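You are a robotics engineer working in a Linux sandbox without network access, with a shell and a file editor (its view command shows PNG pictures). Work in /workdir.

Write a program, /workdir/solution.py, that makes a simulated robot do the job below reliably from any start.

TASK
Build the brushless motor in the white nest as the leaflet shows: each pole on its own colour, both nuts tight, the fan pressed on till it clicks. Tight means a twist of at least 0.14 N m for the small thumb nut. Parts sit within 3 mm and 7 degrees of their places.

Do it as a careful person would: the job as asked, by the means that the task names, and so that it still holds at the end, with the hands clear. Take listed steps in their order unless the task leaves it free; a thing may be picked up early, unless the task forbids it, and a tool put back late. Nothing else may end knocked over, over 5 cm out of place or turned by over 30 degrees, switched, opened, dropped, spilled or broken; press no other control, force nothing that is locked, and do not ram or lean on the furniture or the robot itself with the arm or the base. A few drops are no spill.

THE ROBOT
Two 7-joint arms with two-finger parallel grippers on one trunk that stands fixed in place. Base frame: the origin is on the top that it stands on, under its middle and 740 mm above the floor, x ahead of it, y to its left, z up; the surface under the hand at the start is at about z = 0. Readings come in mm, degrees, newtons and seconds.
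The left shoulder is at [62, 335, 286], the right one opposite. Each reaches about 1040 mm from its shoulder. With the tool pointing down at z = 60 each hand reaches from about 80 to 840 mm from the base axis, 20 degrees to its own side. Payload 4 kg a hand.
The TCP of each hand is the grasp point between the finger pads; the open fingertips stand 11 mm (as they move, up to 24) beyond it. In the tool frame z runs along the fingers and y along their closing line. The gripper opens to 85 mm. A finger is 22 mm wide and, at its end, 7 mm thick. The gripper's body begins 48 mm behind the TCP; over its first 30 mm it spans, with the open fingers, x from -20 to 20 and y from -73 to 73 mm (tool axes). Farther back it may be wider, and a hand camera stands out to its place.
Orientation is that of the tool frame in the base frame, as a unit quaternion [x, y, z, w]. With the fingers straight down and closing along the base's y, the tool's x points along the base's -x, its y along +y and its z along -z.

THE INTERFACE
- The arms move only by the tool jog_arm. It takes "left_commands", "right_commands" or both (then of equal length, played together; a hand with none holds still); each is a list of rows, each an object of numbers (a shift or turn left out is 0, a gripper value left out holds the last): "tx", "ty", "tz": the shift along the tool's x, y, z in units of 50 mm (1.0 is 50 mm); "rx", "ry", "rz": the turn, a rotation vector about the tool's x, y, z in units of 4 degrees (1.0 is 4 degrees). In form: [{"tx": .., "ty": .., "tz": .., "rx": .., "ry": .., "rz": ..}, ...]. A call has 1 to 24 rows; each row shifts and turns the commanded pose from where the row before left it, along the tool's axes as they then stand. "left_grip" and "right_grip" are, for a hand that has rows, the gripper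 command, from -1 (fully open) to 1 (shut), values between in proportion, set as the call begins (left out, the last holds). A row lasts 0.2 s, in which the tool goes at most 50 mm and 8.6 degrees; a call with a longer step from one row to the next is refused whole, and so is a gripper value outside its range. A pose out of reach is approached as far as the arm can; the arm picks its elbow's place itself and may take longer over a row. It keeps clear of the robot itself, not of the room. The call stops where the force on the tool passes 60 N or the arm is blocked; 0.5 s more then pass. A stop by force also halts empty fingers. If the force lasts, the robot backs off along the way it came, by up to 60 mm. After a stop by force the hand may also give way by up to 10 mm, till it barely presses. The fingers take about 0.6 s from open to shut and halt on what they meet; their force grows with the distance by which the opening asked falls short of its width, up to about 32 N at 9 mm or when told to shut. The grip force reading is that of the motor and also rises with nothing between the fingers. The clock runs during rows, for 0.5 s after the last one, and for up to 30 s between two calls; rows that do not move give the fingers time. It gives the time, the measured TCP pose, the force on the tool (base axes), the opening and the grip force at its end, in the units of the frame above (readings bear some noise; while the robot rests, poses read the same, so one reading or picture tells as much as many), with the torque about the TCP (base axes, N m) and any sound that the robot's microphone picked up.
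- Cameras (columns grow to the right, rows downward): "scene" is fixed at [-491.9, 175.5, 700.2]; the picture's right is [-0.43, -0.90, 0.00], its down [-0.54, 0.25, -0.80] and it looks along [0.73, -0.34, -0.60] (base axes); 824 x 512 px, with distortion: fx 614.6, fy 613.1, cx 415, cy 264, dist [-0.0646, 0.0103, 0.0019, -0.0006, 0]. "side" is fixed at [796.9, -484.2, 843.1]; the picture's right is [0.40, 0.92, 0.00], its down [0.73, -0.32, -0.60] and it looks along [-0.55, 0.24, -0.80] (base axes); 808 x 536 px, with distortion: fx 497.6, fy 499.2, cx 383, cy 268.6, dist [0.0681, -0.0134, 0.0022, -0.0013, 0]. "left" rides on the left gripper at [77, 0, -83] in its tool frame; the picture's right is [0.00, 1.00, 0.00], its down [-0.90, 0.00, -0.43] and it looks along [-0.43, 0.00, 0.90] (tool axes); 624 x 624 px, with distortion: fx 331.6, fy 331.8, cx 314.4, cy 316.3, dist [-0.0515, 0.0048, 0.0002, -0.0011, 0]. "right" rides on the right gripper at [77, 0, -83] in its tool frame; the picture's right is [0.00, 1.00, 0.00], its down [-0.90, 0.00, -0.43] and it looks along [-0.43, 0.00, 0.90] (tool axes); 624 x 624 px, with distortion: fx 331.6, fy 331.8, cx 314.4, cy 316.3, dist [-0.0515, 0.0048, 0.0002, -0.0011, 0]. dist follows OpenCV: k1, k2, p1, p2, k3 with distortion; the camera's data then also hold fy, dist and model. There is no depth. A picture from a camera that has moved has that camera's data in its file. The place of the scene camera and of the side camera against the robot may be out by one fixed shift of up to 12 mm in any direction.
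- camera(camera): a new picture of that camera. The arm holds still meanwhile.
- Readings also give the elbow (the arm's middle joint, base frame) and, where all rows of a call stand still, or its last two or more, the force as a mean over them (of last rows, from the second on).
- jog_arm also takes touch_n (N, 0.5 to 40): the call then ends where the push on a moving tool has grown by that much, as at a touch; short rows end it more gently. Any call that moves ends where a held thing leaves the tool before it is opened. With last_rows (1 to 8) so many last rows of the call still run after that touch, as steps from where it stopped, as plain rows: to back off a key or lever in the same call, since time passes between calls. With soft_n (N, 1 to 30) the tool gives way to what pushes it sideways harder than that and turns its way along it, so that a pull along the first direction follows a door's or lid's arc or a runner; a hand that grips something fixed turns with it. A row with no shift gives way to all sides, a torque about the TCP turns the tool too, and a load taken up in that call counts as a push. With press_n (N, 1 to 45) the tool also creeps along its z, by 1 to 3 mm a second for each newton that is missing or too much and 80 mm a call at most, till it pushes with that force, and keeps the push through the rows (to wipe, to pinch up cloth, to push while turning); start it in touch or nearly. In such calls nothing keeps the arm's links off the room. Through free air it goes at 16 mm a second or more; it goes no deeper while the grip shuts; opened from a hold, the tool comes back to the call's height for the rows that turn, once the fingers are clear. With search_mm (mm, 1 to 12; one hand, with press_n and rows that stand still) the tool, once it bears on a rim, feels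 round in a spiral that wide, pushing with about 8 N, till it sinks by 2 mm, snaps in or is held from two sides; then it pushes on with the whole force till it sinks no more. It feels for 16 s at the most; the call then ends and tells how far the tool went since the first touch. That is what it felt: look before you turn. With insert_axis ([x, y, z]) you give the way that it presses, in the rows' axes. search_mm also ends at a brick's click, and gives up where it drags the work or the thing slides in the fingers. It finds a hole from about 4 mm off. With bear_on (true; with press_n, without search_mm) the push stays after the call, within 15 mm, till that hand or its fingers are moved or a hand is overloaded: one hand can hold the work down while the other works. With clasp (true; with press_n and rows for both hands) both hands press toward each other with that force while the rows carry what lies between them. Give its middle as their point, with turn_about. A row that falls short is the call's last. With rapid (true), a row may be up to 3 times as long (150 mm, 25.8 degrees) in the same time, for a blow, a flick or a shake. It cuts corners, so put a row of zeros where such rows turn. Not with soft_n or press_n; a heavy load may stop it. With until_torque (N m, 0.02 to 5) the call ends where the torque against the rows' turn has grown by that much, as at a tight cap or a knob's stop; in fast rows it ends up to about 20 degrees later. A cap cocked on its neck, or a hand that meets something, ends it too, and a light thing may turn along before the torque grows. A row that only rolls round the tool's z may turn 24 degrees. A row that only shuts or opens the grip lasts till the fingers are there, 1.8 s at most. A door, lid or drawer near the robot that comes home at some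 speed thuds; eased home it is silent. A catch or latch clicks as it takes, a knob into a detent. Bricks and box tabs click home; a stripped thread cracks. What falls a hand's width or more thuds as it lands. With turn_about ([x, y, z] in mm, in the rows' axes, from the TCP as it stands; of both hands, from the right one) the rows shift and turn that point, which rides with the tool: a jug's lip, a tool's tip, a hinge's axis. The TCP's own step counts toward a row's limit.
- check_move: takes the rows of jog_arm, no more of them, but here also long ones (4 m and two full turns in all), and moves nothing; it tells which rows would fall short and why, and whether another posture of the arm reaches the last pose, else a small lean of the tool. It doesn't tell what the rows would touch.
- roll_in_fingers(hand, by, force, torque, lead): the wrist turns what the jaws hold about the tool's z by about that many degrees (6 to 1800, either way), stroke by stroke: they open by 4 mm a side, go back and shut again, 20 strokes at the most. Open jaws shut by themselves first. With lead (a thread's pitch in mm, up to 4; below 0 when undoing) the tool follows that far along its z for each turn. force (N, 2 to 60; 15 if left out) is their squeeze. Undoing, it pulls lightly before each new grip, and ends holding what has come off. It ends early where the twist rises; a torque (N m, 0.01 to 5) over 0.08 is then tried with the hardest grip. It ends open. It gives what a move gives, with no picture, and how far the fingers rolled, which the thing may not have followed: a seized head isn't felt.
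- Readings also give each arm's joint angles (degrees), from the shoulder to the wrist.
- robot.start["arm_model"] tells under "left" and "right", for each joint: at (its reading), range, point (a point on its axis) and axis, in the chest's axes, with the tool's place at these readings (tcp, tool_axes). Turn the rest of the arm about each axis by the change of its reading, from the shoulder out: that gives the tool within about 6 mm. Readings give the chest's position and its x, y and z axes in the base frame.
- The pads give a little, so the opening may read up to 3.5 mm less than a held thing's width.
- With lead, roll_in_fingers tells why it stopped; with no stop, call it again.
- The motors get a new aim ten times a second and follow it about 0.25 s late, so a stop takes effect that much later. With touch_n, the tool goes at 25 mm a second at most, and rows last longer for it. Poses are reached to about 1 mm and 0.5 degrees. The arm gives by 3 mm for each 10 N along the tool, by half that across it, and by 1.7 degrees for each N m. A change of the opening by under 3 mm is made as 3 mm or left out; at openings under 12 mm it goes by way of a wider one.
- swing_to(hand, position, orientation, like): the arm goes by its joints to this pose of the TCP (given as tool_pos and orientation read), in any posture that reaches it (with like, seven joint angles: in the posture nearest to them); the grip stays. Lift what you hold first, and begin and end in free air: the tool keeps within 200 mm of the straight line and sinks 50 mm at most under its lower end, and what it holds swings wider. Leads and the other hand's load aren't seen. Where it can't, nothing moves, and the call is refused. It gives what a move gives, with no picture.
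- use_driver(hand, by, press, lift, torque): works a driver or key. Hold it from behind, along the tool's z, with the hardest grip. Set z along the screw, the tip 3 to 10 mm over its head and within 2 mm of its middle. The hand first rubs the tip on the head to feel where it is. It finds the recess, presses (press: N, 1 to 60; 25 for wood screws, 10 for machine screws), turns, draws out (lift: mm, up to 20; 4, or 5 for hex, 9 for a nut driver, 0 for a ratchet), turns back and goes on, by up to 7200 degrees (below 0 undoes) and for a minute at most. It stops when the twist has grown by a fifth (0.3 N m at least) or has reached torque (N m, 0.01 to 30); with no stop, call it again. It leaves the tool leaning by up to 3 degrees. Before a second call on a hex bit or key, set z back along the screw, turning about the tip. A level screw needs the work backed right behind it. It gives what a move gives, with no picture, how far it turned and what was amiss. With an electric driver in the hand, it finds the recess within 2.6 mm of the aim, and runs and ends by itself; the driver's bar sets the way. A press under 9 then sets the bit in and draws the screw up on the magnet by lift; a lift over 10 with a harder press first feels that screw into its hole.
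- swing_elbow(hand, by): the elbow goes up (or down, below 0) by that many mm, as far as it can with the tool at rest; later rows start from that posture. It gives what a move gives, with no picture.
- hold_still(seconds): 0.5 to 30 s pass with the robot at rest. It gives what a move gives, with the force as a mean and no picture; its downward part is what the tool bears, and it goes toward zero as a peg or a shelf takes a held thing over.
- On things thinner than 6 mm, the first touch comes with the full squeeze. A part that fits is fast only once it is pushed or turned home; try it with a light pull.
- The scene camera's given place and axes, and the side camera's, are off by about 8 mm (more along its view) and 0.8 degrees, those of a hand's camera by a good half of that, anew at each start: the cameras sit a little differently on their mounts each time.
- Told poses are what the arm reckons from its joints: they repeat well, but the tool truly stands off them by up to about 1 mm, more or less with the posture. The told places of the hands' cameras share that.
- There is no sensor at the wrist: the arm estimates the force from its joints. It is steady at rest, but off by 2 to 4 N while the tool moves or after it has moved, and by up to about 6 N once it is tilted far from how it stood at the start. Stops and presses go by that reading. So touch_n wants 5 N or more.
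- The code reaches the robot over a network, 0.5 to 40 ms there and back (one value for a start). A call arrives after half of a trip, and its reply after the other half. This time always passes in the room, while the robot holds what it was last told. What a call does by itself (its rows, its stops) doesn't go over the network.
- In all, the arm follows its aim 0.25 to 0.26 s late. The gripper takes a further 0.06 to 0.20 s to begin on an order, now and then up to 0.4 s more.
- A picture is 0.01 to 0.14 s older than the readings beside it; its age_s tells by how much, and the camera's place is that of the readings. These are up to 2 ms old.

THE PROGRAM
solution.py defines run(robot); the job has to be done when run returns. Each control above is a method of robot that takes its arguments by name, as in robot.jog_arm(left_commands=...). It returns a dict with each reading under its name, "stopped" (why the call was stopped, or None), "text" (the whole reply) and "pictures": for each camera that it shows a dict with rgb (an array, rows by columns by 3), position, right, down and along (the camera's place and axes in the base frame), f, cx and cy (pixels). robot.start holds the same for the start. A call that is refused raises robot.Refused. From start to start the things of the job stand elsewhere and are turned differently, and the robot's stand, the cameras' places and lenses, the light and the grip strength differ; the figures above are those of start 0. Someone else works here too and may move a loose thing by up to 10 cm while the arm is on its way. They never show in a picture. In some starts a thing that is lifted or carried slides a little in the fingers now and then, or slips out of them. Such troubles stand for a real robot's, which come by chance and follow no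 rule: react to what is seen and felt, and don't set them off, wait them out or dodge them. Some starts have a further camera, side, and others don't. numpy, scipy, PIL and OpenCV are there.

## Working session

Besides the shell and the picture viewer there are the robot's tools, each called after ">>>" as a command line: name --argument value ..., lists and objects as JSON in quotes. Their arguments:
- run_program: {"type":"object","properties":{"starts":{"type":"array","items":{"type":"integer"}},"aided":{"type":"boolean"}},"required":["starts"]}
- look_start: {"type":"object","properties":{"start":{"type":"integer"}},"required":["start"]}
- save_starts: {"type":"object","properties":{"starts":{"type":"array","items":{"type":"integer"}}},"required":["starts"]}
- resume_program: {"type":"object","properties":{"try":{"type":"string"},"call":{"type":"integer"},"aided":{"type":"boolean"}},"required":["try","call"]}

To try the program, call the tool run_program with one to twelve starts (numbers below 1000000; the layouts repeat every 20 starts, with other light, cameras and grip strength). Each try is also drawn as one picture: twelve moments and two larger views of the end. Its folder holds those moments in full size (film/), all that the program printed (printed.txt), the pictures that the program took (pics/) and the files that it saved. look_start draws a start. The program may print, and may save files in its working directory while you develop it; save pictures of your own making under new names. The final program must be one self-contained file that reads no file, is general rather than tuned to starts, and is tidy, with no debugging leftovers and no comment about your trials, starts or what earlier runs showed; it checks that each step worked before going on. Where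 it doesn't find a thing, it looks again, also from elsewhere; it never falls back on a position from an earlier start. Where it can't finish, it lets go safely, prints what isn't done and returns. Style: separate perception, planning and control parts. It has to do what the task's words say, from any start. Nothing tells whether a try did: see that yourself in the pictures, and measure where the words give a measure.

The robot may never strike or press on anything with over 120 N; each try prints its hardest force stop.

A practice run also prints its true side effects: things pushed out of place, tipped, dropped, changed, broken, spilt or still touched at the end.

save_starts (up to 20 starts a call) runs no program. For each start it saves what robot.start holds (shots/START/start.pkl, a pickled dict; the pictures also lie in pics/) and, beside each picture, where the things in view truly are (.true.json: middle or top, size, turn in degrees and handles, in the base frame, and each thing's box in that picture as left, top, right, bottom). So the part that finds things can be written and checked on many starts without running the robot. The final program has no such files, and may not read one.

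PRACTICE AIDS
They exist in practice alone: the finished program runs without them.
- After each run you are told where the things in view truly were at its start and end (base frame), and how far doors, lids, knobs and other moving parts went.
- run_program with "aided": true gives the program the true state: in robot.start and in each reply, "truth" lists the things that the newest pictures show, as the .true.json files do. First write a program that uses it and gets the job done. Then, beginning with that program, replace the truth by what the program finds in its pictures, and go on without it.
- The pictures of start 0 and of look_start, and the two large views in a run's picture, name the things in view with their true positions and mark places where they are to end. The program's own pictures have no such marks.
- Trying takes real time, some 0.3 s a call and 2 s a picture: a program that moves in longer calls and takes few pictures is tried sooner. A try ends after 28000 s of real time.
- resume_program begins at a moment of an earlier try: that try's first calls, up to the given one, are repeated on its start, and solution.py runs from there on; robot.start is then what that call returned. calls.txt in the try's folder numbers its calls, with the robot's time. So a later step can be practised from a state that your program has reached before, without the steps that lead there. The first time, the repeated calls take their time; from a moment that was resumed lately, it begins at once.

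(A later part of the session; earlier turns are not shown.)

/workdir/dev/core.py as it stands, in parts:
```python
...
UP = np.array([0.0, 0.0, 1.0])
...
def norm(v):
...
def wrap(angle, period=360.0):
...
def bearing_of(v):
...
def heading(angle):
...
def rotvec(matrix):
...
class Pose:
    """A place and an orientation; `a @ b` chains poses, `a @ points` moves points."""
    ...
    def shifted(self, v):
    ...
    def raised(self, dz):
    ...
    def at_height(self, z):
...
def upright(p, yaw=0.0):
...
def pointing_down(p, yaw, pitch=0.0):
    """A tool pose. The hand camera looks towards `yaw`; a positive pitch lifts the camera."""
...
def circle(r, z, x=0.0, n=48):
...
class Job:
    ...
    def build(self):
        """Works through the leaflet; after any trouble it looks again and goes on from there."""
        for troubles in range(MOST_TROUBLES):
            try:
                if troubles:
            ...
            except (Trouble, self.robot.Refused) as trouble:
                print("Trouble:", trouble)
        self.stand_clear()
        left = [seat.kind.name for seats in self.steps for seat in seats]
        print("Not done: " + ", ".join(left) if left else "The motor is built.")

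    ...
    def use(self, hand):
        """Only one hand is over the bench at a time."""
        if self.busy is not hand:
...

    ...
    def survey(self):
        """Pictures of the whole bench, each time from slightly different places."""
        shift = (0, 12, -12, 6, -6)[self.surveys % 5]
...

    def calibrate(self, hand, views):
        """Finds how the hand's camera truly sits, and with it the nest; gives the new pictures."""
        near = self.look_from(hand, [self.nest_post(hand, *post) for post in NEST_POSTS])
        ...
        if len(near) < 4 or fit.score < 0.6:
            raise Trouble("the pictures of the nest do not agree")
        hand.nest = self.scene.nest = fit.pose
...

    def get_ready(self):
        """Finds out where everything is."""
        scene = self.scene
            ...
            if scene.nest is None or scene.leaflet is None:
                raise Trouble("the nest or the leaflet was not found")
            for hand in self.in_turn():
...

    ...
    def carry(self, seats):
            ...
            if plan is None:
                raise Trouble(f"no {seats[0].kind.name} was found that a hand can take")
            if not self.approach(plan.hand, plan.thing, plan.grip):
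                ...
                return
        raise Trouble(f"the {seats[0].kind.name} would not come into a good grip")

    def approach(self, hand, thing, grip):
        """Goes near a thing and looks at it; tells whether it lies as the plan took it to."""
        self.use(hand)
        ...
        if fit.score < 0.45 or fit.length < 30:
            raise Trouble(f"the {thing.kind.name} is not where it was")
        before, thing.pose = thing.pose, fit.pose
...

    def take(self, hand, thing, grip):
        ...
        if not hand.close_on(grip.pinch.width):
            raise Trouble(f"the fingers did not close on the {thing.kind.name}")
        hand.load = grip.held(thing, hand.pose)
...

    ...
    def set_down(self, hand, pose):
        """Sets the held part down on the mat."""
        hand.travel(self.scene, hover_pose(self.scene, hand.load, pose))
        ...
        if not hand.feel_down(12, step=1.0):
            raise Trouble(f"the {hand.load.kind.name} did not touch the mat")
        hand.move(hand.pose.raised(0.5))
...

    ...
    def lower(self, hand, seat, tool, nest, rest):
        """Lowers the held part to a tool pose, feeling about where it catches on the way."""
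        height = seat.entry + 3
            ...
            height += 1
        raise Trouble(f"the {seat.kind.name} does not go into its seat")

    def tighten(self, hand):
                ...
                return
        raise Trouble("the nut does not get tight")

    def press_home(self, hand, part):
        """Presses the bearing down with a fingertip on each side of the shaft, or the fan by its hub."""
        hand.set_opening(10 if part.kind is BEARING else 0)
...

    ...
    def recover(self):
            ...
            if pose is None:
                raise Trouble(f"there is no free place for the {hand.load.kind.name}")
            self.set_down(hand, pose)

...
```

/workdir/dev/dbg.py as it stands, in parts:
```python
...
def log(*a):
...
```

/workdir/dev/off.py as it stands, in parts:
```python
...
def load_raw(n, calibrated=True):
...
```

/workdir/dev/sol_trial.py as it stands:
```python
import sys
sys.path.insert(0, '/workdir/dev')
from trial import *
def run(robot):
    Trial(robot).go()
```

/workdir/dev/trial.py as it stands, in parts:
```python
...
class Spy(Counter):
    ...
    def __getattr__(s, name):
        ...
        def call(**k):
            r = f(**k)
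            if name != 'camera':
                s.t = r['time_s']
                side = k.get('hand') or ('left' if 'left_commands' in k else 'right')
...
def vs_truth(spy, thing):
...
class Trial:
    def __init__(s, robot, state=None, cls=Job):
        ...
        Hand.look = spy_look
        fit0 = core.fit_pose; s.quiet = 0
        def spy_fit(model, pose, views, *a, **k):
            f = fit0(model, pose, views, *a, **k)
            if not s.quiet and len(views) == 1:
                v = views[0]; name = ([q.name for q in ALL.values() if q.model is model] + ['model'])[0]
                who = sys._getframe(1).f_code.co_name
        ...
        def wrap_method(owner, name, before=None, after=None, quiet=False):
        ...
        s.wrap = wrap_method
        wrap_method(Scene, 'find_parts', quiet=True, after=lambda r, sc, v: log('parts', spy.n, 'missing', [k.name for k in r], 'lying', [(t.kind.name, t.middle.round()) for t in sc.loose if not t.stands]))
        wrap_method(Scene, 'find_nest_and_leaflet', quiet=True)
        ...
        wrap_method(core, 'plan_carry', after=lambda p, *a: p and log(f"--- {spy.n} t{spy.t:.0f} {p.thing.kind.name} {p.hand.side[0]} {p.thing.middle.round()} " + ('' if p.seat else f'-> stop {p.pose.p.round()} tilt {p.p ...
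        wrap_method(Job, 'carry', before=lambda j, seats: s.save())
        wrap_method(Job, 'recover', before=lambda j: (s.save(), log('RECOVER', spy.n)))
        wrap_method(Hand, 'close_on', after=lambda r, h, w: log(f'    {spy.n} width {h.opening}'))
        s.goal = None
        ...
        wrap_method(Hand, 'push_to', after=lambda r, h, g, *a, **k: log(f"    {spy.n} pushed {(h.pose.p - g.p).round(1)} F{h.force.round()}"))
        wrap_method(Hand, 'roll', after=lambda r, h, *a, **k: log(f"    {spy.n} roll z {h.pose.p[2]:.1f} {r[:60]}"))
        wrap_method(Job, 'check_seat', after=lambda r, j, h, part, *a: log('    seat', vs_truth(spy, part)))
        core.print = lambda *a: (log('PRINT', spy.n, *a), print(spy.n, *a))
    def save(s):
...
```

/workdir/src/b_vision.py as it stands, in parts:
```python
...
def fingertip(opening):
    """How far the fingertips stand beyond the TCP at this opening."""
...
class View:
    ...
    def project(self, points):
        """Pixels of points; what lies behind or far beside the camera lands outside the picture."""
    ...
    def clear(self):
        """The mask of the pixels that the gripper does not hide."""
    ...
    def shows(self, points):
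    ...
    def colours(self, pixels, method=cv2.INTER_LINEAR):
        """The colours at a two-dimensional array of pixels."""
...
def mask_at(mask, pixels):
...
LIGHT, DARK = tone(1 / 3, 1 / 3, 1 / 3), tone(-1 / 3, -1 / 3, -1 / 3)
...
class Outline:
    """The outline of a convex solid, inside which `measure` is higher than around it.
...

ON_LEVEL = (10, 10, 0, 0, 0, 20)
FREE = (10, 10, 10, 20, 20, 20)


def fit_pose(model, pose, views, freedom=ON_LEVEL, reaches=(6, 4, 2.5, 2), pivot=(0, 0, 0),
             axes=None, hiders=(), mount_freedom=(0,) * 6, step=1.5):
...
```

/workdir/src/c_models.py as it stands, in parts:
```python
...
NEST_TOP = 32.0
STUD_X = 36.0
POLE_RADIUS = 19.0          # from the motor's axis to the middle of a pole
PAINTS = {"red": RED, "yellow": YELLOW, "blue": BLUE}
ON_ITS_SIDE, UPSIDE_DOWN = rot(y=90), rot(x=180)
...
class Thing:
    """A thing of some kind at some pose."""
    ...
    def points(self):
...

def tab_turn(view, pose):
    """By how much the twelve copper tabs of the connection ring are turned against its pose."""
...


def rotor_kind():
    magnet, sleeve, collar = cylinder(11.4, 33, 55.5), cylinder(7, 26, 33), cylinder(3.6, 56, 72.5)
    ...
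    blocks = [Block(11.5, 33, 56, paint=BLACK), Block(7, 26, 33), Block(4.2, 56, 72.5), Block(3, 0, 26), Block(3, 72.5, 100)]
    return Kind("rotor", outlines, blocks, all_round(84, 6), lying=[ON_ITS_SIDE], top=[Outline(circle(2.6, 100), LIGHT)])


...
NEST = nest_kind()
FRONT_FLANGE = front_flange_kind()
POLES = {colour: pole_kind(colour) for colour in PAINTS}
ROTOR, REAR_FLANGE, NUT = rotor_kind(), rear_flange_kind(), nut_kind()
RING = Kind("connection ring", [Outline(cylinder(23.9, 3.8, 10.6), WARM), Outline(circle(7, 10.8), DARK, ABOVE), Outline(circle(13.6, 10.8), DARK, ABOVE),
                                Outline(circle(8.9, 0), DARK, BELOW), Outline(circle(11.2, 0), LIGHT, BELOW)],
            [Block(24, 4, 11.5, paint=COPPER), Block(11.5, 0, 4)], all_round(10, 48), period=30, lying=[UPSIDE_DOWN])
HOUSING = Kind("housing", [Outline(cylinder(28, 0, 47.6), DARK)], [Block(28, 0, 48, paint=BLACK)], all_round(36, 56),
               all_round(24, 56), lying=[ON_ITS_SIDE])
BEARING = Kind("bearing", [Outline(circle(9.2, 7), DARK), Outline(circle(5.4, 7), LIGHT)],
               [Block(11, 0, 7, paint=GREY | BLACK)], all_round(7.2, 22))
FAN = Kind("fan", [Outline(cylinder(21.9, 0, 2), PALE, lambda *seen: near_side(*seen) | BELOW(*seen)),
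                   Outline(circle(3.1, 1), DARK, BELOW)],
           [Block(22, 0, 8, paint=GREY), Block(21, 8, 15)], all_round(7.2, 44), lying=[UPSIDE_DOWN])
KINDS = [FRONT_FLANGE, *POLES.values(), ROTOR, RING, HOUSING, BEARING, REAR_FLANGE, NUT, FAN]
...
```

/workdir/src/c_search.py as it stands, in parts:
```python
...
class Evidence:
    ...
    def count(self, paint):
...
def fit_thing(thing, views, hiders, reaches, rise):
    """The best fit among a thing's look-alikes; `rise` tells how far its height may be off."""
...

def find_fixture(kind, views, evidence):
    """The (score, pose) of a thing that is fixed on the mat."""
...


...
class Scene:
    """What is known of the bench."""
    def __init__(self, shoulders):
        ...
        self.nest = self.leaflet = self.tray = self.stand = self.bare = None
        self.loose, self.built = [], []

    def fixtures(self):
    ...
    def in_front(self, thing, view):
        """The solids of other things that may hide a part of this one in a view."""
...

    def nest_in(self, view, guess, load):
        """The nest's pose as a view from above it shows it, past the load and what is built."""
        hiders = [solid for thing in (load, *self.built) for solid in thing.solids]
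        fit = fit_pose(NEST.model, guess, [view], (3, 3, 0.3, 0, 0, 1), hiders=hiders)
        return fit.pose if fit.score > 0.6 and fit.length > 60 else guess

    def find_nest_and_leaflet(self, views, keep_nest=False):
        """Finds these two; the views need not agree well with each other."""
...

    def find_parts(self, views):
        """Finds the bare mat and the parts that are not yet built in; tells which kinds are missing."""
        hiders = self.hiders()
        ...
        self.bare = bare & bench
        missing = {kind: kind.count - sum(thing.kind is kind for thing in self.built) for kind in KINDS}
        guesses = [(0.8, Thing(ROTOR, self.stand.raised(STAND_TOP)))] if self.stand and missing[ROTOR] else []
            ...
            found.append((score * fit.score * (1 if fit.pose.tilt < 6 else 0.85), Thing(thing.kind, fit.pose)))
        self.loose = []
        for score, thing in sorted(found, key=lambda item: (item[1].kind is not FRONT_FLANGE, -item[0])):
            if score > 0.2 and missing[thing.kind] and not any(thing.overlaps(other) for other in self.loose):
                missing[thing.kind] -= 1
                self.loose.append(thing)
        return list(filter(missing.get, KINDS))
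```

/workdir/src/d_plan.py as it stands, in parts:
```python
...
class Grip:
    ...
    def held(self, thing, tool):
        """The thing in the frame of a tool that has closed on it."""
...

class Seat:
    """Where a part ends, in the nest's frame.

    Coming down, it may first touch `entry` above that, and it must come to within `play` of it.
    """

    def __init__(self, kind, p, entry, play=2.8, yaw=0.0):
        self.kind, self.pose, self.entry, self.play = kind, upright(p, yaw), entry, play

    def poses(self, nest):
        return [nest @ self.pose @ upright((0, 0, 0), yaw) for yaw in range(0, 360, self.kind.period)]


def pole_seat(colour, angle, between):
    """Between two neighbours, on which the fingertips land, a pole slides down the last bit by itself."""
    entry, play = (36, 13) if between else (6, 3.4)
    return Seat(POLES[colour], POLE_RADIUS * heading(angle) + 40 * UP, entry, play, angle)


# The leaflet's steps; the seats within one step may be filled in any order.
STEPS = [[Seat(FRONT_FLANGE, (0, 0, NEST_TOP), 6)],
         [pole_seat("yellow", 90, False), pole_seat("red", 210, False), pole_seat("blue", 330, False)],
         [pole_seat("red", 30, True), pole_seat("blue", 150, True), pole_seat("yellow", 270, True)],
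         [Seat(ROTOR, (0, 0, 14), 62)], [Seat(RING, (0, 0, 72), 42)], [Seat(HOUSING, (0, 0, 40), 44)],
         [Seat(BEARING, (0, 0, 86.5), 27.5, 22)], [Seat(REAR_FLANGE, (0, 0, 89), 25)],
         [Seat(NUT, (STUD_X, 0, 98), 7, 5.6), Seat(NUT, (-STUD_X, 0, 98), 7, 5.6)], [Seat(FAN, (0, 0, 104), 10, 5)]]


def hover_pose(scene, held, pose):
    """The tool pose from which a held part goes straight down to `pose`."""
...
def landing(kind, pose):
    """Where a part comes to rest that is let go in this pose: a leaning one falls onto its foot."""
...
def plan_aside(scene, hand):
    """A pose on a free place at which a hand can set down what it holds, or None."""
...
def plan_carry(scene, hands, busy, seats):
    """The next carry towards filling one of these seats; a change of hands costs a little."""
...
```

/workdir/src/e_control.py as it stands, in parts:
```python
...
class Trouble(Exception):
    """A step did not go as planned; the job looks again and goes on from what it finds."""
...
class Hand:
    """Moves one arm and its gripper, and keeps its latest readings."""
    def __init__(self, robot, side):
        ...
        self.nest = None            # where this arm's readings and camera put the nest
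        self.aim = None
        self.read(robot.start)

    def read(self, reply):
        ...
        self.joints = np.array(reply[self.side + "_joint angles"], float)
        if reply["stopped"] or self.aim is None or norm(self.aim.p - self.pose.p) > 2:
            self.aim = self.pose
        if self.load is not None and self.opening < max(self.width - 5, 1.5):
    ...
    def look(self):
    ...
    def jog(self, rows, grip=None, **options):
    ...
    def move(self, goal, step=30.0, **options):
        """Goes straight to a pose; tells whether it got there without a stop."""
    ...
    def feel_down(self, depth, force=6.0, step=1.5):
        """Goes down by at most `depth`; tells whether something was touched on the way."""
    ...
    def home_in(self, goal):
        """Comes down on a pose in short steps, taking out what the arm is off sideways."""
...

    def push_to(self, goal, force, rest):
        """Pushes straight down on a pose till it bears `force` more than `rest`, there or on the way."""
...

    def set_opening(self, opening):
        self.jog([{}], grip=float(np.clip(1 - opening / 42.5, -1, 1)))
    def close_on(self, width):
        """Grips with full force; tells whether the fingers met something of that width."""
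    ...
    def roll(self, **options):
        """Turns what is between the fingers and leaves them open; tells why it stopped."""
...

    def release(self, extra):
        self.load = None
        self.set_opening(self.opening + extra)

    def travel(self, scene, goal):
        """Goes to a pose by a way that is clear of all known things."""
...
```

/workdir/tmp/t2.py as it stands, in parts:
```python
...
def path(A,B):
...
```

```bash
cd /workdir; mkdir -p tmp/bak7 && cp src/*.py tmp/bak7/ && python3 - <<'E'
import re
def sub(path, old, new, cnt=1):
    s=open(path).read(); assert s.count(old)>=1, (path, old[:60]); assert cnt!=1 or s.count(old)==1,(path,old[:60],s.count(old))
    open(path,'w').write(s.replace(old,new))
# ---- vision
sub('src/b_vision.py','''ON_LEVEL = (10, 10, 0, 0, 0, 20)
FREE = (10, 10, 10, 20, 20, 20)


def fit_pose(model, pose, views, freedom=ON_LEVEL, reaches''','''def fit_pose(model, pose, views, freedom=(10, 10, 0, 0, 0, 20), reaches''')
# ---- models
s=open('src/c_models.py').read()
a=s.index('def tab_turn'); b=s.index('def rotor_kind')
s=s[:a]+s[b:]
s=s.replace("top=[Outline(circle(2.6, 100), LIGHT)])","\n                top=[Outline(circle(4.5, 70), LIGHT, near_side)])").replace("lying=[ON_ITS_SIDE], \n","lying=[ON_ITS_SIDE],\n")
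open('src/c_models.py','w').write(s)
sub('src/c_search.py','''def find_fixture(kind''','''def true_to_tabs(kind, pose, view):
    """A part's pose; that of the connection ring is turned as its twelve copper tabs show."""
    if kind is not RING or pose.tilt > 20:
        return pose
    angles = np.arange(0, 360, 1.5)
    pixels = view.project(pose @ np.array([[r * heading(a) + 11 * UP for a in angles] for r in (18, 19.5, 21)]))
    light = LIGHT(view.colours(pixels)).mean(0)
    board = ndimage.median_filter(light, 21, mode="wrap")
    marks = np.minimum(np.abs(light - board), 25) * mask_at(view.clear, pixels).all(0)
    return pose @ upright((0, 0, 0), np.degrees(np.angle(marks @ np.exp(12j * np.radians(angles)))) / 12)


def pocket_colours(flange, views):
    """The colours of the front flange's pockets, counted round from a stud; opposite ones are alike."""
    votes = np.zeros((3, 3))
    for view, pocket in itertools.product(views, range(6)):
        floor = [r * heading(60 * pocket + angle) + 8.2 * UP for r in (16, 18, 20) for angle in (20, 30, 40)]
        pixels = view.project(flange.pose @ floor)
        paints = mask_at(view.paints, pixels)[mask_at(view.clear, pixels)]
        votes[pocket % 3] += [np.sum(paints == paint) for paint in PAINTS.values()]
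    order = max(itertools.permutations(range(3)), key=lambda order: votes[range(3), order].sum())
    return [list(PAINTS)[k] for k in order]


def displacement(kind, pose, other):
    """How far apart a part's top outlines lie at two poses, where they lie farthest."""
    return max(norm(pose @ outline.solid - other @ outline.solid).max() for outline in kind.top)


def shows_in_place(kind, pose, view):
    """Whether one view from above leaves no doubt that a part sits at this pose."""
    fit = fit_pose(kind.top, pose, [view], (2, 2, 0.3, 0, 0, 3))
    return fit.score > 0.5 and displacement(kind, pose, true_to_tabs(kind, fit.pose, view)) < 2.2


def find_over(kind, pose, height, views):
    """The pose of a part that sits at this pose or up to `height` above it, or None."""
    top = kind.top[0].solid.mean(0)
    fits = [fit_pose(kind.top, pose.raised(rise), views, (3, 3, 3, 3, 3, 5), (8, 5, 3, 2), top)
            for rise in np.arange(0, height + 3, 5)]
    fit = max(fits, key=lambda fit: fit.score)
    return true_to_tabs(kind, fit.pose, views[0]) if fit.score > 0.5 else None


def find_fixture(kind''')
sub('src/c_search.py','''        self.loose, self.built = [], []
''','''        self.loose = []
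        self.seated = {}            # for each seat that is filled, the part in it

    @property
    def built(self):
        return list(self.seated.values())
''')
sub('src/c_search.py','''    def nest_in(self, view, guess, load):
        """The nest's pose as a view from above it shows it, past the load and what is built."""
        hiders = [solid for thing in (load, *self.built) for solid in thing.solids]
        fit = fit_pose(NEST.model, guess, [view], (3, 3, 0.3, 0, 0, 1), hiders=hiders)''','''    def nest_in(self, views, guess, *loads):
        """The nest's pose as views from above it show it, past a load and what is built."""
        hiders = [solid for thing in (*loads, *self.built) for solid in thing.solids]
        fit = fit_pose(NEST.model, guess, views, (3, 3, 0.3, 0, 0, 1), hiders=hiders)''')
sub('src/c_search.py','''    def find_parts(self, views):
        """Finds the bare mat and the parts that are not yet built in; tells which kinds are missing."""''','''    def find_parts(self, views, known):
        """Finds the bare mat and the parts neither built in nor `known`; tells which kinds are missing."""''')
sub('src/c_search.py','for thing in self.built) for kind in KINDS}','for thing in self.built + known) for kind in KINDS}')
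sub('src/c_search.py','''        self.loose = []
        for score, thing in sorted''','''        self.loose = list(known)
        for score, thing in sorted''')
# ---- planning
s=open('src/d_plan.py').read()
a=s.index('class Seat:'); b=s.index('def hover_pose')
s=s[:a]+'''class Seat:
    """Where a part ends, in the nest's frame.

    Coming down, it may first touch `entry` above that, and it must come to within `play` of it.
    A seat that is `late` is filled after the others of its step.
    """

    def __init__(self, kind, p, entry, play=2.8, yaw=0.0, late=False):
        self.kind, self.pose, self.entry, self.play, self.late = kind, upright(p, yaw), entry, play, late

    def poses(self, nest):
        return [nest @ self.pose @ upright((0, 0, 0), yaw) for yaw in range(0, 360, self.kind.period)]

    def adjoins(self, other):
        """Whether both are the seats of poles, and next to each other."""
        return {self.kind, other.kind} <= set(POLES.values()) and 1 < norm(self.pose.p - other.pose.p) < 25


def leaflet_steps(pockets):
    """The seats of each step of the leaflet, for a front flange with pockets of these colours."""
    poles = [Seat(POLES[pockets[k % 3]], POLE_RADIUS * heading(angle) + 40 * UP, 6, 3.4, angle, late=k % 2 == 0)
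             for k, angle in enumerate(range(30, 360, 60))]
    nuts = [Seat(NUT, (x, 0, 98), 7, 5.6) for x in (STUD_X, -STUD_X)]
    return [[Seat(FRONT_FLANGE, (0, 0, NEST_TOP), 6)], poles, [Seat(ROTOR, (0, 0, 14), 62)],
            [Seat(RING, (0, 0, 72), 42)], [Seat(HOUSING, (0, 0, 40), 44)], [Seat(BEARING, (0, 0, 86.5), 27.5, 24.5)],
            [Seat(REAR_FLANGE, (0, 0, 89), 25)], nuts, [Seat(FAN, (0, 0, 104), 10, 5)]]


'''+s[b:]
open('src/d_plan.py','w').write(s)
# ---- control
sub('src/e_control.py','''        self.aim = None
        self.read(robot.start)''','''        self.sounds = ""            # what was heard during its moves
        self.aim = None
        self.read(robot.start)''')
sub('src/e_control.py','''        if reply["stopped"] or self.aim is None or norm(self.aim.p - self.pose.p) > 2:
''','''        self.sounds += str(reply.get("heard") or "")
        if reply["stopped"] or self.aim is None or norm(self.aim.p - self.pose.p) > 2 + 0.35 * norm(self.force):
''')
s=open('src/e_control.py').read()
a=s.index('    def push_to'); b=s.index('    def set_opening')
s=s[:a]+'''    def reach_down(self, goal):
        """Brings the open fingers down round something."""
        if not self.move(goal.raised(3), 10, touch_n=8):
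            raise Trouble("the fingers met something on their way down")
        self.home_in(goal)

    def push_to(self, goal, force, rest):
        """Pushes straight down on a pose till it bears `force` more than `rest`, there or on the way."""
        line = self.aim
        for _ in range(40):
            missing = force - (self.force[2] - rest)
            if missing < 1 or self.pose.p[2] < goal.p[2] - 3:
                break
            line = line.raised(-np.clip(0.3 * missing, 1, 3.5))
            if not self.move(line.shifted((goal.p - self.pose.p) * (0.5, 0.5, 0))):
                break
        self.move(self.pose)

'''+s[b:]
open('src/e_control.py','w').write(s)
E
cat > src/f_job.py <<'E'
# ======================================================================================
# The job
# ======================================================================================

POST_HEIGHT = 340.0
# Where a hand looks over the bench from: distance and bearing from its shoulder, and its turn.
POSTS = ((200, 80, 60), (260, 0, 60), (200, 0, 90), (420, -40, 0), (260, 20, -90), (200, -60, -60), (200, -120, -90))
# Where it looks at the empty nest from: shift to the side, height and turn.
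NEST_POSTS = ((0, 230, 0), (0, 130, -75), (45, 130, 0), (0, 90, 0), (-45, 130, 0), (0, 130, 75))
# The shifts to try, in this order, where a part catches on the way into its seat.
SHIFTS = [np.zeros(3)] + [radius * heading(angle + 45 * ring) for ring, radius in enumerate((0.9, 1.3, 2.0))
                          for angle in (0, 180, 90, 270)]
FASTENED = (BEARING, NUT, FAN)      # these are pressed or screwed on, and never taken off again
NUT_TORQUE, NUT_LEAD = 0.2, 0.8
PRESS_FORCE = 50.0
MOST_TRIES = 6                      # in a row that bring the motor no further


class Job:
    def __init__(self, robot):
        self.robot = robot
        self.hands = [Hand(robot, side) for side in ("left", "right")]
        self.busy = self.hands[0]
        self.scene = Scene([hand.arm.shoulder for hand in self.hands])
        self.steps = []
        self.done = set()           # the seats whose parts sit as they should
        self.surveys = 0

    def build(self):
        """Works through the leaflet; after any trouble it looks again and goes on from there."""
        tries = most_done = 0
        while tries < MOST_TRIES:
            try:
                self.get_free()
                self.get_ready()
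                for seats in self.steps:
                    self.fill(seats)
                break
            except (Trouble, self.robot.Refused) as trouble:
                print("Trouble:", trouble)
                tries = 1 if len(self.done) > most_done else tries + 1
                most_done = max(most_done, len(self.done))
        self.stand_clear()
        left = [seat.kind.name for seats in self.steps for seat in seats if seat not in self.done]
        print("The motor is built." if self.steps and not left else "Not done: " + (", ".join(left) or "everything"))

    def fill(self, seats):
        """Does one step of the leaflet, and checks it part by part."""
        while waiting := [seat for seat in seats if seat not in self.done]:
            seat = next((seat for seat in waiting if seat in self.scene.seated), None)
            if seat is None:
                plan = self.fetch([seat for seat in waiting if not seat.late] or waiting)
                seat, nest = plan.seat, self.put_in(plan.hand, plan.seat, plan.pose)
            else:
                nest = self.come_over(self.busy, seat)
            if seat.kind is NUT:
                self.tighten(self.busy, nest @ seat.pose)
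            elif seat.kind in FASTENED:
                self.press_home(self.busy, seat, nest)
            self.done.add(seat)
            self.check(self.busy, seats, nest)

    # ---- Looking over the bench ----

    def post(self, hand, radius, azimuth, turn=0.0):
        azimuth, turn = azimuth * hand.arm.sign, turn * hand.arm.sign
        return pointing_down(hand.arm.shoulder + radius * heading(azimuth), azimuth + 180 + turn, 10).at_height(POST_HEIGHT)

    def nest_post(self, hand, aside, height, turn):
        yaw = bearing_of(self.scene.nest.p - hand.arm.shoulder) + 180
        return pointing_down(self.scene.nest.p + height * UP + aside * heading(yaw + 90), yaw + turn)

    def park(self, hand):
        hand.travel(self.scene, self.post(hand, 280, 100))

    def use(self, hand):
        """Only one hand is over the bench at a time."""
        if self.busy is not hand:
            self.park(self.busy)
        self.busy = hand

    def look_from(self, hand, poses):
        self.use(hand)
        hand.set_opening(0)
        views = []
        for pose in poses:
            with contextlib.suppress(NoWay):
                hand.travel(self.scene, pose)
                views.append(hand.look())
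        return views

    def in_turn(self):
        return sorted(self.hands, key=lambda hand: hand is not self.busy)

    def survey(self):
        """Pictures of the whole bench, each time from slightly different places."""
        shift = (0, 12, -12, 6, -6)[self.surveys % 5]
        self.surveys += 1
        views = []
        for hand in self.in_turn():
            poses = [self.post(hand, radius, azimuth + shift, turn) for radius, azimuth, turn in POSTS]
            if hand.nest is not None:
                poses.append(self.nest_post(hand, 0, 200, -60 * hand.arm.sign))
            views += self.look_from(hand, poses[::-1] if hand is self.busy and hand.nest else poses)
        return views

    def calibrate(self, hand, views):
        """Finds how the hand's camera truly sits, and with it the nest; gives the new pictures."""
        near = self.look_from(hand, [self.nest_post(hand, *post) for post in NEST_POSTS])
        views = near + [view for view in views if view.mount is hand.mount and view.shows(self.scene.nest @ circle(40, NEST_TOP))]
        hand.mount.true = hand.mount.told
        fit = fit_pose(NEST.model, self.scene.nest, views, reaches=(20, 14, 10, 8, 8, 8, 5), mount_freedom=(9, 9, 9, 0.5, 0.5, 0.5))
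        if len(near) < 4 or fit.score < 0.6:
            raise Trouble("the pictures of the nest do not agree")
        hand.nest = self.scene.nest = fit.pose
        return near

    def get_ready(self):
        """Finds out where everything is."""
        scene = self.scene
        if scene.bare is None:
            for hand in self.hands:
                hand.move(hand.aim.at_height(max(POST_HEIGHT, hand.aim.p[2])))
            self.use(self.hands[1])
        astray = self.inspect(self.busy) if self.steps else []
        views = self.survey()
        if scene.bare is None:
            scene.find_nest_and_leaflet(views)
            if scene.nest is None or scene.leaflet is None:
                raise Trouble("the nest or the leaflet was not found")
            for hand in self.in_turn():
                views += self.calibrate(hand, views)[:1]
            scene.find_nest_and_leaflet(views, keep_nest=True)
        if scene.find_parts(views, astray) and self.surveys == 1:
            scene.find_parts(views + self.survey(), astray)
        if not self.steps:
            flanges = [thing for thing in scene.loose if thing.kind is FRONT_FLANGE]
            if not flanges:
                raise Trouble("the front flange was not found")
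            self.steps = leaflet_steps(pocket_colours(flanges[0], views))

    # ---- Taking a part and setting it down ----

    def fetch(self, seats):
        """Takes the part for one of these seats, by way of free places where need be; gives the plan for it."""
        for _ in range(8):
            plan = plan_carry(self.scene, self.hands, self.busy, seats)
            if plan is None:
                raise Trouble(f"no {seats[0].kind.name} was found that a hand can take")
            if self.approach(plan.hand, plan.thing, plan.grip):
                self.take(plan.hand, plan.thing, plan.grip)
                if plan.seat is not None:
                    return plan
                self.set_down(plan.hand, plan.pose)
        raise Trouble(f"the {seats[0].kind.name} would not come into a good grip")

    def approach(self, hand, thing, grip):
        """Goes near a thing and looks at it; tells whether it lies as the plan took it to."""
        self.use(hand)
        hand.set_opening(grip.opening)
        hand.travel(self.scene, grip.approach(thing))
        view = hand.look()
        fit = fit_thing(thing, [view], self.scene.in_front(thing, view), (12, 8, 5, 3, 2), 0.3)
        if fit.score < 0.45 or fit.length < 30:
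            raise Trouble(f"the {thing.kind.name} is not where it was")
        before, thing.pose = thing.pose, true_to_tabs(thing.kind, fit.pose, view)
        return norm(thing.pose.p - before.p) < 5 and norm(rotvec(thing.pose.R @ before.R.T)) < 8

    def take(self, hand, thing, grip):
        hand.move(grip.approach(thing))
        hand.reach_down(grip.tool(thing))
        if not hand.close_on(grip.pinch.width):
            raise Trouble(f"the fingers did not close on the {thing.kind.name}")
        hand.load = grip.held(thing, hand.pose)
        self.scene.loose.remove(thing)
        self.measure_load(hand, hand.look(), lifted=False)
        hand.move(hand.aim.raised(35 if thing.kind is ROTOR else 14))

    def measure_load(self, hand, view, lifted):
        """Finds how the part sits in the fingers: closing shifts it sideways, and later it may sink or turn."""
        load, tool = hand.load, view.tool
        axes = upright((0, 0, 0), tool.yaw).R
        freedom = (0.15, 0.1, 3, 0, 0, 2) if lifted else (2, 0.5, 0.1, 0, 0, 2)
        fit = fit_pose(load.kind.model, tool @ load.pose, [view], freedom, (8, 6, 4, 2.5, 2), axes=axes)
        if fit.score > 0.4:
            load.pose = tool.inv @ true_to_tabs(load.kind, fit.pose, view)

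    def set_down(self, hand, pose):
        """Sets the held part down on the mat."""
        hand.travel(self.scene, hover_pose(self.scene, hand.load, pose))
        self.measure_load(hand, hand.look(), lifted=True)
        hand.home_in((pose @ hand.load.pose.inv).raised(5))
        if not hand.feel_down(12, step=1.0):
            raise Trouble(f"the {hand.load.kind.name} did not touch the mat")
        self.scene.loose.append(Thing(hand.load.kind, landing(hand.load.kind, pose)))
        depth = fingertip(0) - (hand.load.points[:, 2].min() - 8)
        hand.release(12)
        hand.move(hand.aim @ Pose((0, 0, -depth)), 15)

    # ---- Fitting a part ----

    def put_in(self, hand, seat, pose):
        """Puts the held part into its seat; gives the nest's pose as the hand finds it from there."""
        scene = self.scene
        hand.travel(scene, hover_pose(scene, hand.load, pose))
        view = hand.look()
        self.measure_load(hand, view, lifted=True)
        nest = scene.nest_in([view], hand.nest, Thing(seat.kind, view.tool @ hand.load.pose))
        pose = nest @ scene.nest.inv @ pose
        for either in self.hands:
            either.sounds = ""
        self.lower(hand, seat, pose @ hand.load.pose.inv, nest)
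        scene.seated[seat] = Thing(seat.kind, pose)
        if seat.kind is not NUT:
            hand.release(6)
        return nest

    def lower(self, hand, seat, tool, nest):
        """Lowers the held part to a tool pose, feeling about where it catches on the way."""
        height, play, rest = seat.entry + 3, seat.play, hand.force[2]
        if any(map(seat.adjoins, self.scene.seated)):
            # The fingertips land on the neighbours' caps, and the pole slides down the last bit by itself.
            hand.home_in(tool.shifted(1.5 * nest.R @ seat.pose.R[:, 0]).raised(39))
            hand.feel_down(23)
            height, play = hand.pose.p[2] - tool.p[2], 13
        for shift in SHIFTS:
            hand.home_in(tool.shifted(shift).raised(height))
            hand.feel_down(height + 3)
            if seat.kind is BEARING:
                hand.push_to(tool.shifted(shift), 14, rest)
            height = hand.pose.p[2] - tool.p[2]
            if height < play:
                return
            hand.move(hand.pose.raised(2))
            height += 1
        raise Trouble(f"the {seat.kind.name} does not go into its seat")

    def come_over(self, hand, seat):
        """Goes above a part that is in its seat but not yet fast; gives the nest's pose as found from there."""
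        above = self.nest_post(hand, 0, seat.pose.p[2] + seat.entry + seat.kind.height + 40, 0)
        hand.travel(self.scene, above.shifted(self.scene.nest.R @ seat.pose.p * (1, 1, 0)))
        return self.scene.nest_in([hand.look()], hand.nest)

    def tighten(self, hand, place):
        """Runs a nut down its stud till the twist is reached twice in a row."""
        tool = Pose(place @ (0, 0, fingertip(20) + 3), hand.aim.R)
        if hand.load is not None:
            hand.roll(by=270, lead=NUT_LEAD, torque=NUT_TORQUE)
        tight = 0
        for _ in range(10):
            hand.set_opening(30)
            hand.reach_down(tool)
            tight = tight + 1 if "torque" in hand.roll(by=540, lead=NUT_LEAD, torque=NUT_TORQUE) else 0
            if tight == 2:
                return
            if hand.opening < 10:
                break
        raise Trouble("the nut does not get tight")

    def press_home(self, hand, seat, nest):
        """Presses the bearing down with a fingertip on each side of the shaft, or the fan by its hub."""
        kind, opening = seat.kind, 10 if seat.kind is BEARING else 0
        tool = Pose(nest @ seat.pose @ (0, 0, kind.height + fingertip(opening)), hand.aim.R)
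        hand.move(hand.pose.at_height(tool.p[2] + seat.entry + 5), 15)
        hand.set_opening(opening)
        hand.home_in(tool.raised(seat.entry + 2))
        rest = hand.force[2]
        hand.feel_down(seat.entry + 5)
        hand.push_to(tool, PRESS_FORCE, rest)
        if abs(hand.pose.p[2] - tool.p[2]) > 2.5:
            raise Trouble(f"the {kind.name} did not go home")
        if kind is FAN and not any(either.sounds for either in self.hands):
            raise Trouble("the fan did not click")

    # ---- Checking the motor ----

    def check(self, hand, seats, nest):
        """Takes the fingers up off the motor and makes sure that the parts of this step sit right."""
        top = max(thing.points[:, 2].max() for thing in self.scene.built)
        hand.move(hand.pose.at_height(max(hand.pose.p[2] + 5, top + fingertip(0) + 12)), 15)
        view, done = hand.look(), set(self.done)
        if not all(shows_in_place(seat.kind, nest @ seat.pose, view) for seat in done.intersection(seats)):
            self.inspect(hand, seats)
            if not done <= self.done:
                raise Trouble(f"a {next(iter(done - self.done)).kind.name} is not in its seat")

    def inspect(self, hand, seats=None):
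        """Looks at the motor from three sides, at the step in hand and at what shows below it.

        Gives the parts that sit askew on their seats, which count as loose again.
        """
        scene = self.scene
        seats = seats or next((seats for seats in self.steps if not self.done.issuperset(seats)), self.steps[-1])
        top = max(seat.pose.p[2] + seat.entry + seat.kind.height for seat in [*scene.seated, *seats])
        views = self.look_from(hand, [self.nest_post(hand, 0, top + 32, turn) for turn in (0, -75, 75)])
        if len(views) < 2:
            raise Trouble("the motor could not be looked at")
        nest, astray = scene.nest_in(views, hand.nest), []
        for seats in self.steps[self.steps.index(seats)::-1]:
            found = {seat: find_over(seat.kind, nest @ seat.pose, seat.entry, views) for seat in seats}
            astray += filter(None, [self.judge(seat, nest @ seat.pose, pose) for seat, pose in found.items()])
            if any(found.values()) and seats[0].kind is not ROTOR:
                break
        return astray

    def judge(self, seat, place, pose):
        """Notes whether a seat is filled, from the pose at which its part was seen; gives a part that is astray."""
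        kind = seat.kind
        home = pose is not None and displacement(kind, pose, place) < 2.8
        started = pose is not None and kind in FASTENED and norm(pose.p[:2] - place.p[:2]) < 2.5
        if not home:
            self.done.discard(seat)
        elif kind not in FASTENED:
            self.done.add(seat)
        if home or started:
            self.scene.seated[seat] = Thing(kind, place)
            return None
        self.scene.seated.pop(seat, None)
        top = kind.height * UP
        return pose and Thing(kind, upright(pose @ top - top, pose.yaw))

    # ---- Getting out of trouble ----

    def get_free(self):
        """Takes the working hand up and empties it, so that the bench can be looked over."""
        hand = self.busy
        hand.jog([{}, {}])
        if hand.load is None:
            hand.set_opening(max(hand.opening + 4, min(hand.width + 6, hand.opening + 18)))
        lowest = hand.pose.p[2] - fingertip(0) - (0 if hand.load is None else hand.load.kind.height)
        hand.move(hand.pose.raised(max(135 - lowest, 0)), 15)
        if hand.load is not None:
            pose = plan_aside(self.scene, hand)
            if pose is None:
                raise Trouble(f"there is no free place for the {hand.load.kind.name}")
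            self.set_down(hand, pose)

    def stand_clear(self):
        with contextlib.suppress(Trouble, self.robot.Refused):
            self.get_free()
            self.park(self.busy)


def run(robot):
    Job(robot).build()
E
python3 - <<'E'
p='/workdir/src/e_control.py'; s=open(p).read()
old='''    def release(self, extra):
        self.load = None
'''
new='''    def release(self, extra):
        """Eases off and opens the fingers by so much."""
        self.move(self.pose.raised(0.5))
        self.load = None
'''
assert old in s; open(p,'w').write(s.replace(old,new))
p='/workdir/dev/trial.py'; s=open(p).read()
s=s.replace("""        wrap_method(Job, 'carry', before=lambda j, seats: s.save())
        wrap_method(Job, 'recover', before=lambda j: (s.save(), log('RECOVER', spy.n)))
""","""        wrap_method(Job, 'fetch', before=lambda j, seats: s.save())
        wrap_method(Job, 'get_free', before=lambda j: spy.n and (s.save(), log('FREE', spy.n)))
        wrap_method(core, 'pocket_colours', after=lambda r, *a: log('pockets', r))
        wrap_method(core, 'shows_in_place', quiet=True, after=lambda r, k, p, v: log(f'    {spy.n} check {k.name} {r} {s.last}', vs_truth(spy, Thing(k, p))) if not r or k.count == 1 or k is NUT else None)
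        wrap_method(core, 'find_over', quiet=True, after=lambda r, k, p, h, v: log(f'    {spy.n} inspect {k.name}', None if r is None else f'{(r.p - p.p).round(1)} tilt {r.tilt:.1f} d{displacement(k, r, p):.1f}', s.best(), vs_truth(spy, Thing(k, p))), before=lambda *a: s.recent.clear())
""")
s=s.replace("""            if not s.quiet and len(views) == 1:
""","""            s.last = f'{((f.pose.p - pose.p) @ upright((0,0,0), views[0].tool.yaw).R).round(1)} {wrap(f.pose.yaw - pose.yaw):.1f}deg s{f.score:.2f} l{f.length:.0f}' if len(views) else ''; s.recent.append(f.score)
            if not s.quiet and len(views) == 1:
""")
s=s.replace("fit0 = core.fit_pose; s.quiet = 0","fit0 = core.fit_pose; s.quiet = 0; s.recent = []; s.best = lambda: f's{max(s.recent):.2f}'")
s=s.replace("after=lambda r, sc, v: log('parts'","after=lambda r, sc, v, k: log('parts'")
s=s.replace("""        wrap_method(Job, 'check_seat', after=lambda r, j, h, part, *a: log('    seat', vs_truth(spy, part)))
""","")
s=s.replace("""log(f"    {spy.n} roll z {h.pose.p[2]:.1f} {r[:60]}")""","""log(f"    {spy.n} roll z {h.pose.p[2]:.1f} yaw {h.pose.yaw:.0f} {r[:60]}", {k: v for k, v in h.reply.items() if 'roll' in k or 'turn' in k})""")
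s=s.replace("""            if name != 'camera':
""","""            if name == 'roll_in_fingers' and not os.path.exists('roll.txt'): open('roll.txt', 'w').write(str(list(r)) + r['text'])
            if name != 'camera':
""")
open(p,'w').write(s)
E
python3 dev/build.py && cat > tmp/w4.py <<'E'
import sys; sys.path.insert(0,'/workdir/dev')
from off import *
for n in range(60,80):
    V,sc,d,arms=load_raw(n)
    fl=[t for t in sc.loose if t.kind is FRONT_FLANGE][0]
    print(n,pocket_colours(fl,V[:16]),end='; ')
E
python3 tmp/w4.py
```

```text
60 ['red', 'yellow', 'blue']; 61 ['red', 'yellow', 'blue']; 62 ['red', 'yellow', 'blue']; 63 ['red', 'yellow', 'blue']; 64 ['red', 'yellow', 'blue']; 65 ['red', 'yellow', 'blue']; 66 ['red', 'yellow', 'blue']; 67 ['red', 'yellow', 'blue']; 68 ['red', 'yellow', 'blue']; 69 ['red', 'yellow', 'blue']; 70 ['red', 'yellow', 'blue']; 71 ['red', 'yellow', 'blue']; 72 ['red', 'yellow', 'blue']; 73 ['red', 'yellow', 'blue']; 74 ['red', 'yellow', 'blue']; 75 ['red', 'yellow', 'blue']; 76 ['red', 'yellow', 'blue']; 77 ['red', 'yellow', 'blue']; 78 ['red', 'yellow', 'blue']; 79 ['red', 'yellow', 'blue']; 
```

```bash
cd /workdir; cp dev/sol_trial.py solution.py
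```

```text
(no output)
```

>>> run_program --starts '[102,103]' --aided true

```text
start 102: the program ran to its end; ended at 1491 s after 676 calls; force stops 0; side effects: none; picture: runs/032_start102/film.png
truly, at the start (base frame, mm): front flange middle [477.0, 319.0, 36.0], turned -78.0 degrees; red stator pole middle [141.0, -343.0, 18.0], turned -30.0 degrees; yellow stator pole middle [334.0, -342.0, 18.0], turned -94.0 degrees; blue stator pole middle [386.0, -36.0, 18.0], turned -52.0 degrees; red stator pole middle [233.0, -44.0, 18.0], turned -80.0 degrees; yellow stator pole middle [423.0, 58.0, 18.0], turned -161.0 degrees; blue stator pole middle [461.0, -113.0, 18.0], turned 39.0 degrees; magnet rotor middle [395.0, 125.0, 56.0], turned -90.0 degrees; connection ring middle [278.0, 288.0, 6.0], turned -51.0 degrees; stator housing middle [210.0, 202.0, 24.0], turned 19.0 degrees; rear bearing middle [455.0, -382.0, 4.0], turned -134.0 degrees; rear flange middle [202.0, -135.0, 5.0], turned -112.0 degrees; small thumb nut middle [282.0, -351.0, 7.0], turned 79.0 degrees; small thumb nut middle [182.0, -253.0, 7.0], turned -38.0 degrees; cooling fan middle [195.0, 39.0, 8.0], turned 143.0 degrees; leaflet middle [596.0, -35.0, 133.0], turned -88.0 degrees
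truly, at the end (base frame, mm): front flange middle [300.0, 0.0, 68.0], turned -90.0 degrees; red stator pole middle [290.0, 16.0, 58.0], turned 119.0 degrees; yellow stator pole middle [322.0, 0.0, 58.0], turned 0.0 degrees; blue stator pole middle [291.0, -16.0, 58.0], turned -120.0 degrees; red stator pole middle [310.0, -16.0, 58.0], turned -60.0 degrees; yellow stator pole middle [282.0, 0.0, 58.0], turned -180.0 degrees; blue stator pole middle [309.0, 17.0, 58.0], turned 61.0 degrees; magnet rotor middle [395.0, 125.0, 56.0], turned -90.0 degrees; connection ring middle [278.0, 288.0, 6.0], turned -51.0 degrees; stator housing middle [210.0, 202.0, 24.0], turned 19.0 degrees; rear bearing middle [455.0, -382.0, 4.0], turned -134.0 degrees; rear flange middle [202.0, -135.0, 5.0], turned -112.0 degrees; small thumb nut middle [282.0, -351.0, 7.0], turned 79.0 degrees; small thumb nut middle [182.0, -253.0, 7.0], turned -38.0 degrees; cooling fan middle [195.0, 39.0, 8.0], turned 143.0 degrees
238 Trouble: a yellow pole is not in its seat
289 Trouble: it found no way there; nothing moved
354 Trouble: no clear way was found
356 Trouble: no clear way was found
440 Trouble: no yellow pole was found that a hand can take
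487 Trouble: no yellow pole was found that a hand can take
534 Trouble: no yellow pole was found that a hand can take
579 Trouble: no yellow pole was found that a hand can take
626 Trouble: no yellow pole was found that a hand can take
671 Trouble: no yellow pole was found that a hand can take
676 Not done: yellow pole, rotor, connection ring, housing, bearing, rear flange, thumb nut, thumb nut, fan

start 103: the program ran to its end; ended at 1778 s after 821 calls; force stops 0; side effects: none; picture: runs/032_start103/film.png
truly, at the start (base frame, mm): front flange middle [210.0, 193.0, 36.0], turned -128.0 degrees; red stator pole middle [232.0, -250.0, 18.0], turned 87.0 degrees; yellow stator pole middle [167.0, -21.0, 18.0], turned -141.0 degrees; blue stator pole middle [466.0, -104.0, 18.0], turned 166.0 degrees; red stator pole middle [256.0, -161.0, 8.0], turned 46.0 degrees; yellow stator pole middle [492.0, -18.0, 18.0], turned -84.0 degrees; blue stator pole middle [304.0, -342.0, 18.0], turned 43.0 degrees; magnet rotor middle [395.0, 175.0, 56.0], turned -90.0 degrees; connection ring middle [443.0, 460.0, 6.0], turned -59.0 degrees; stator housing middle [382.0, 288.0, 24.0], turned 30.0 degrees; rear bearing middle [246.0, -315.0, 4.0], turned -67.0 degrees; rear flange middle [471.0, -266.0, 5.0], turned 8.0 degrees; small thumb nut middle [150.0, -317.0, 7.0], turned 26.0 degrees; small thumb nut middle [426.0, -22.0, 7.0], turned 88.0 degrees; cooling fan middle [259.0, 332.0, 8.0], turned 140.0 degrees; leaflet middle [643.0, -7.0, 133.0], turned -92.0 degrees
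truly, at the end (base frame, mm): front flange middle [300.0, 50.0, 68.0], turned -90.0 degrees; red stator pole middle [309.0, 34.0, 58.0], turned -60.0 degrees; yellow stator pole middle [281.0, 50.0, 58.0], turned -180.0 degrees; blue stator pole middle [309.0, 66.0, 58.0], turned 59.0 degrees; red stator pole middle [290.0, 67.0, 58.0], turned 120.0 degrees; yellow stator pole middle [318.0, 50.0, 58.0], turned 0.0 degrees; magnet rotor middle [300.0, 50.0, 64.0], turned -91.0 degrees; connection ring middle [299.0, 50.0, 78.0], turned -59.0 degrees; stator housing middle [299.0, 50.0, 64.0], turned 22.0 degrees; rear bearing middle [300.0, 50.0, 90.0], turned 23.0 degrees; rear flange middle [299.0, 50.0, 93.0], turned 90.0 degrees; small thumb nut middle [150.0, -317.0, 7.0], turned 26.0 degrees; small thumb nut middle [300.0, 14.0, 104.0], turned 69.0 degrees; cooling fan middle [259.0, 332.0, 8.0], turned 140.0 degrees
393 Trouble: the rear flange is not where it was
520 Trouble: the fingers did not close on the thumb nut
580 Trouble: the fingers did not close on the thumb nut
638 Trouble: the fingers did not close on the thumb nut
698 Trouble: the fingers did not close on the thumb nut
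757 Trouble: the fingers did not close on the thumb nut
815 Trouble: the fingers did not close on the thumb nut
821 Not done: thumb nut, fan
```

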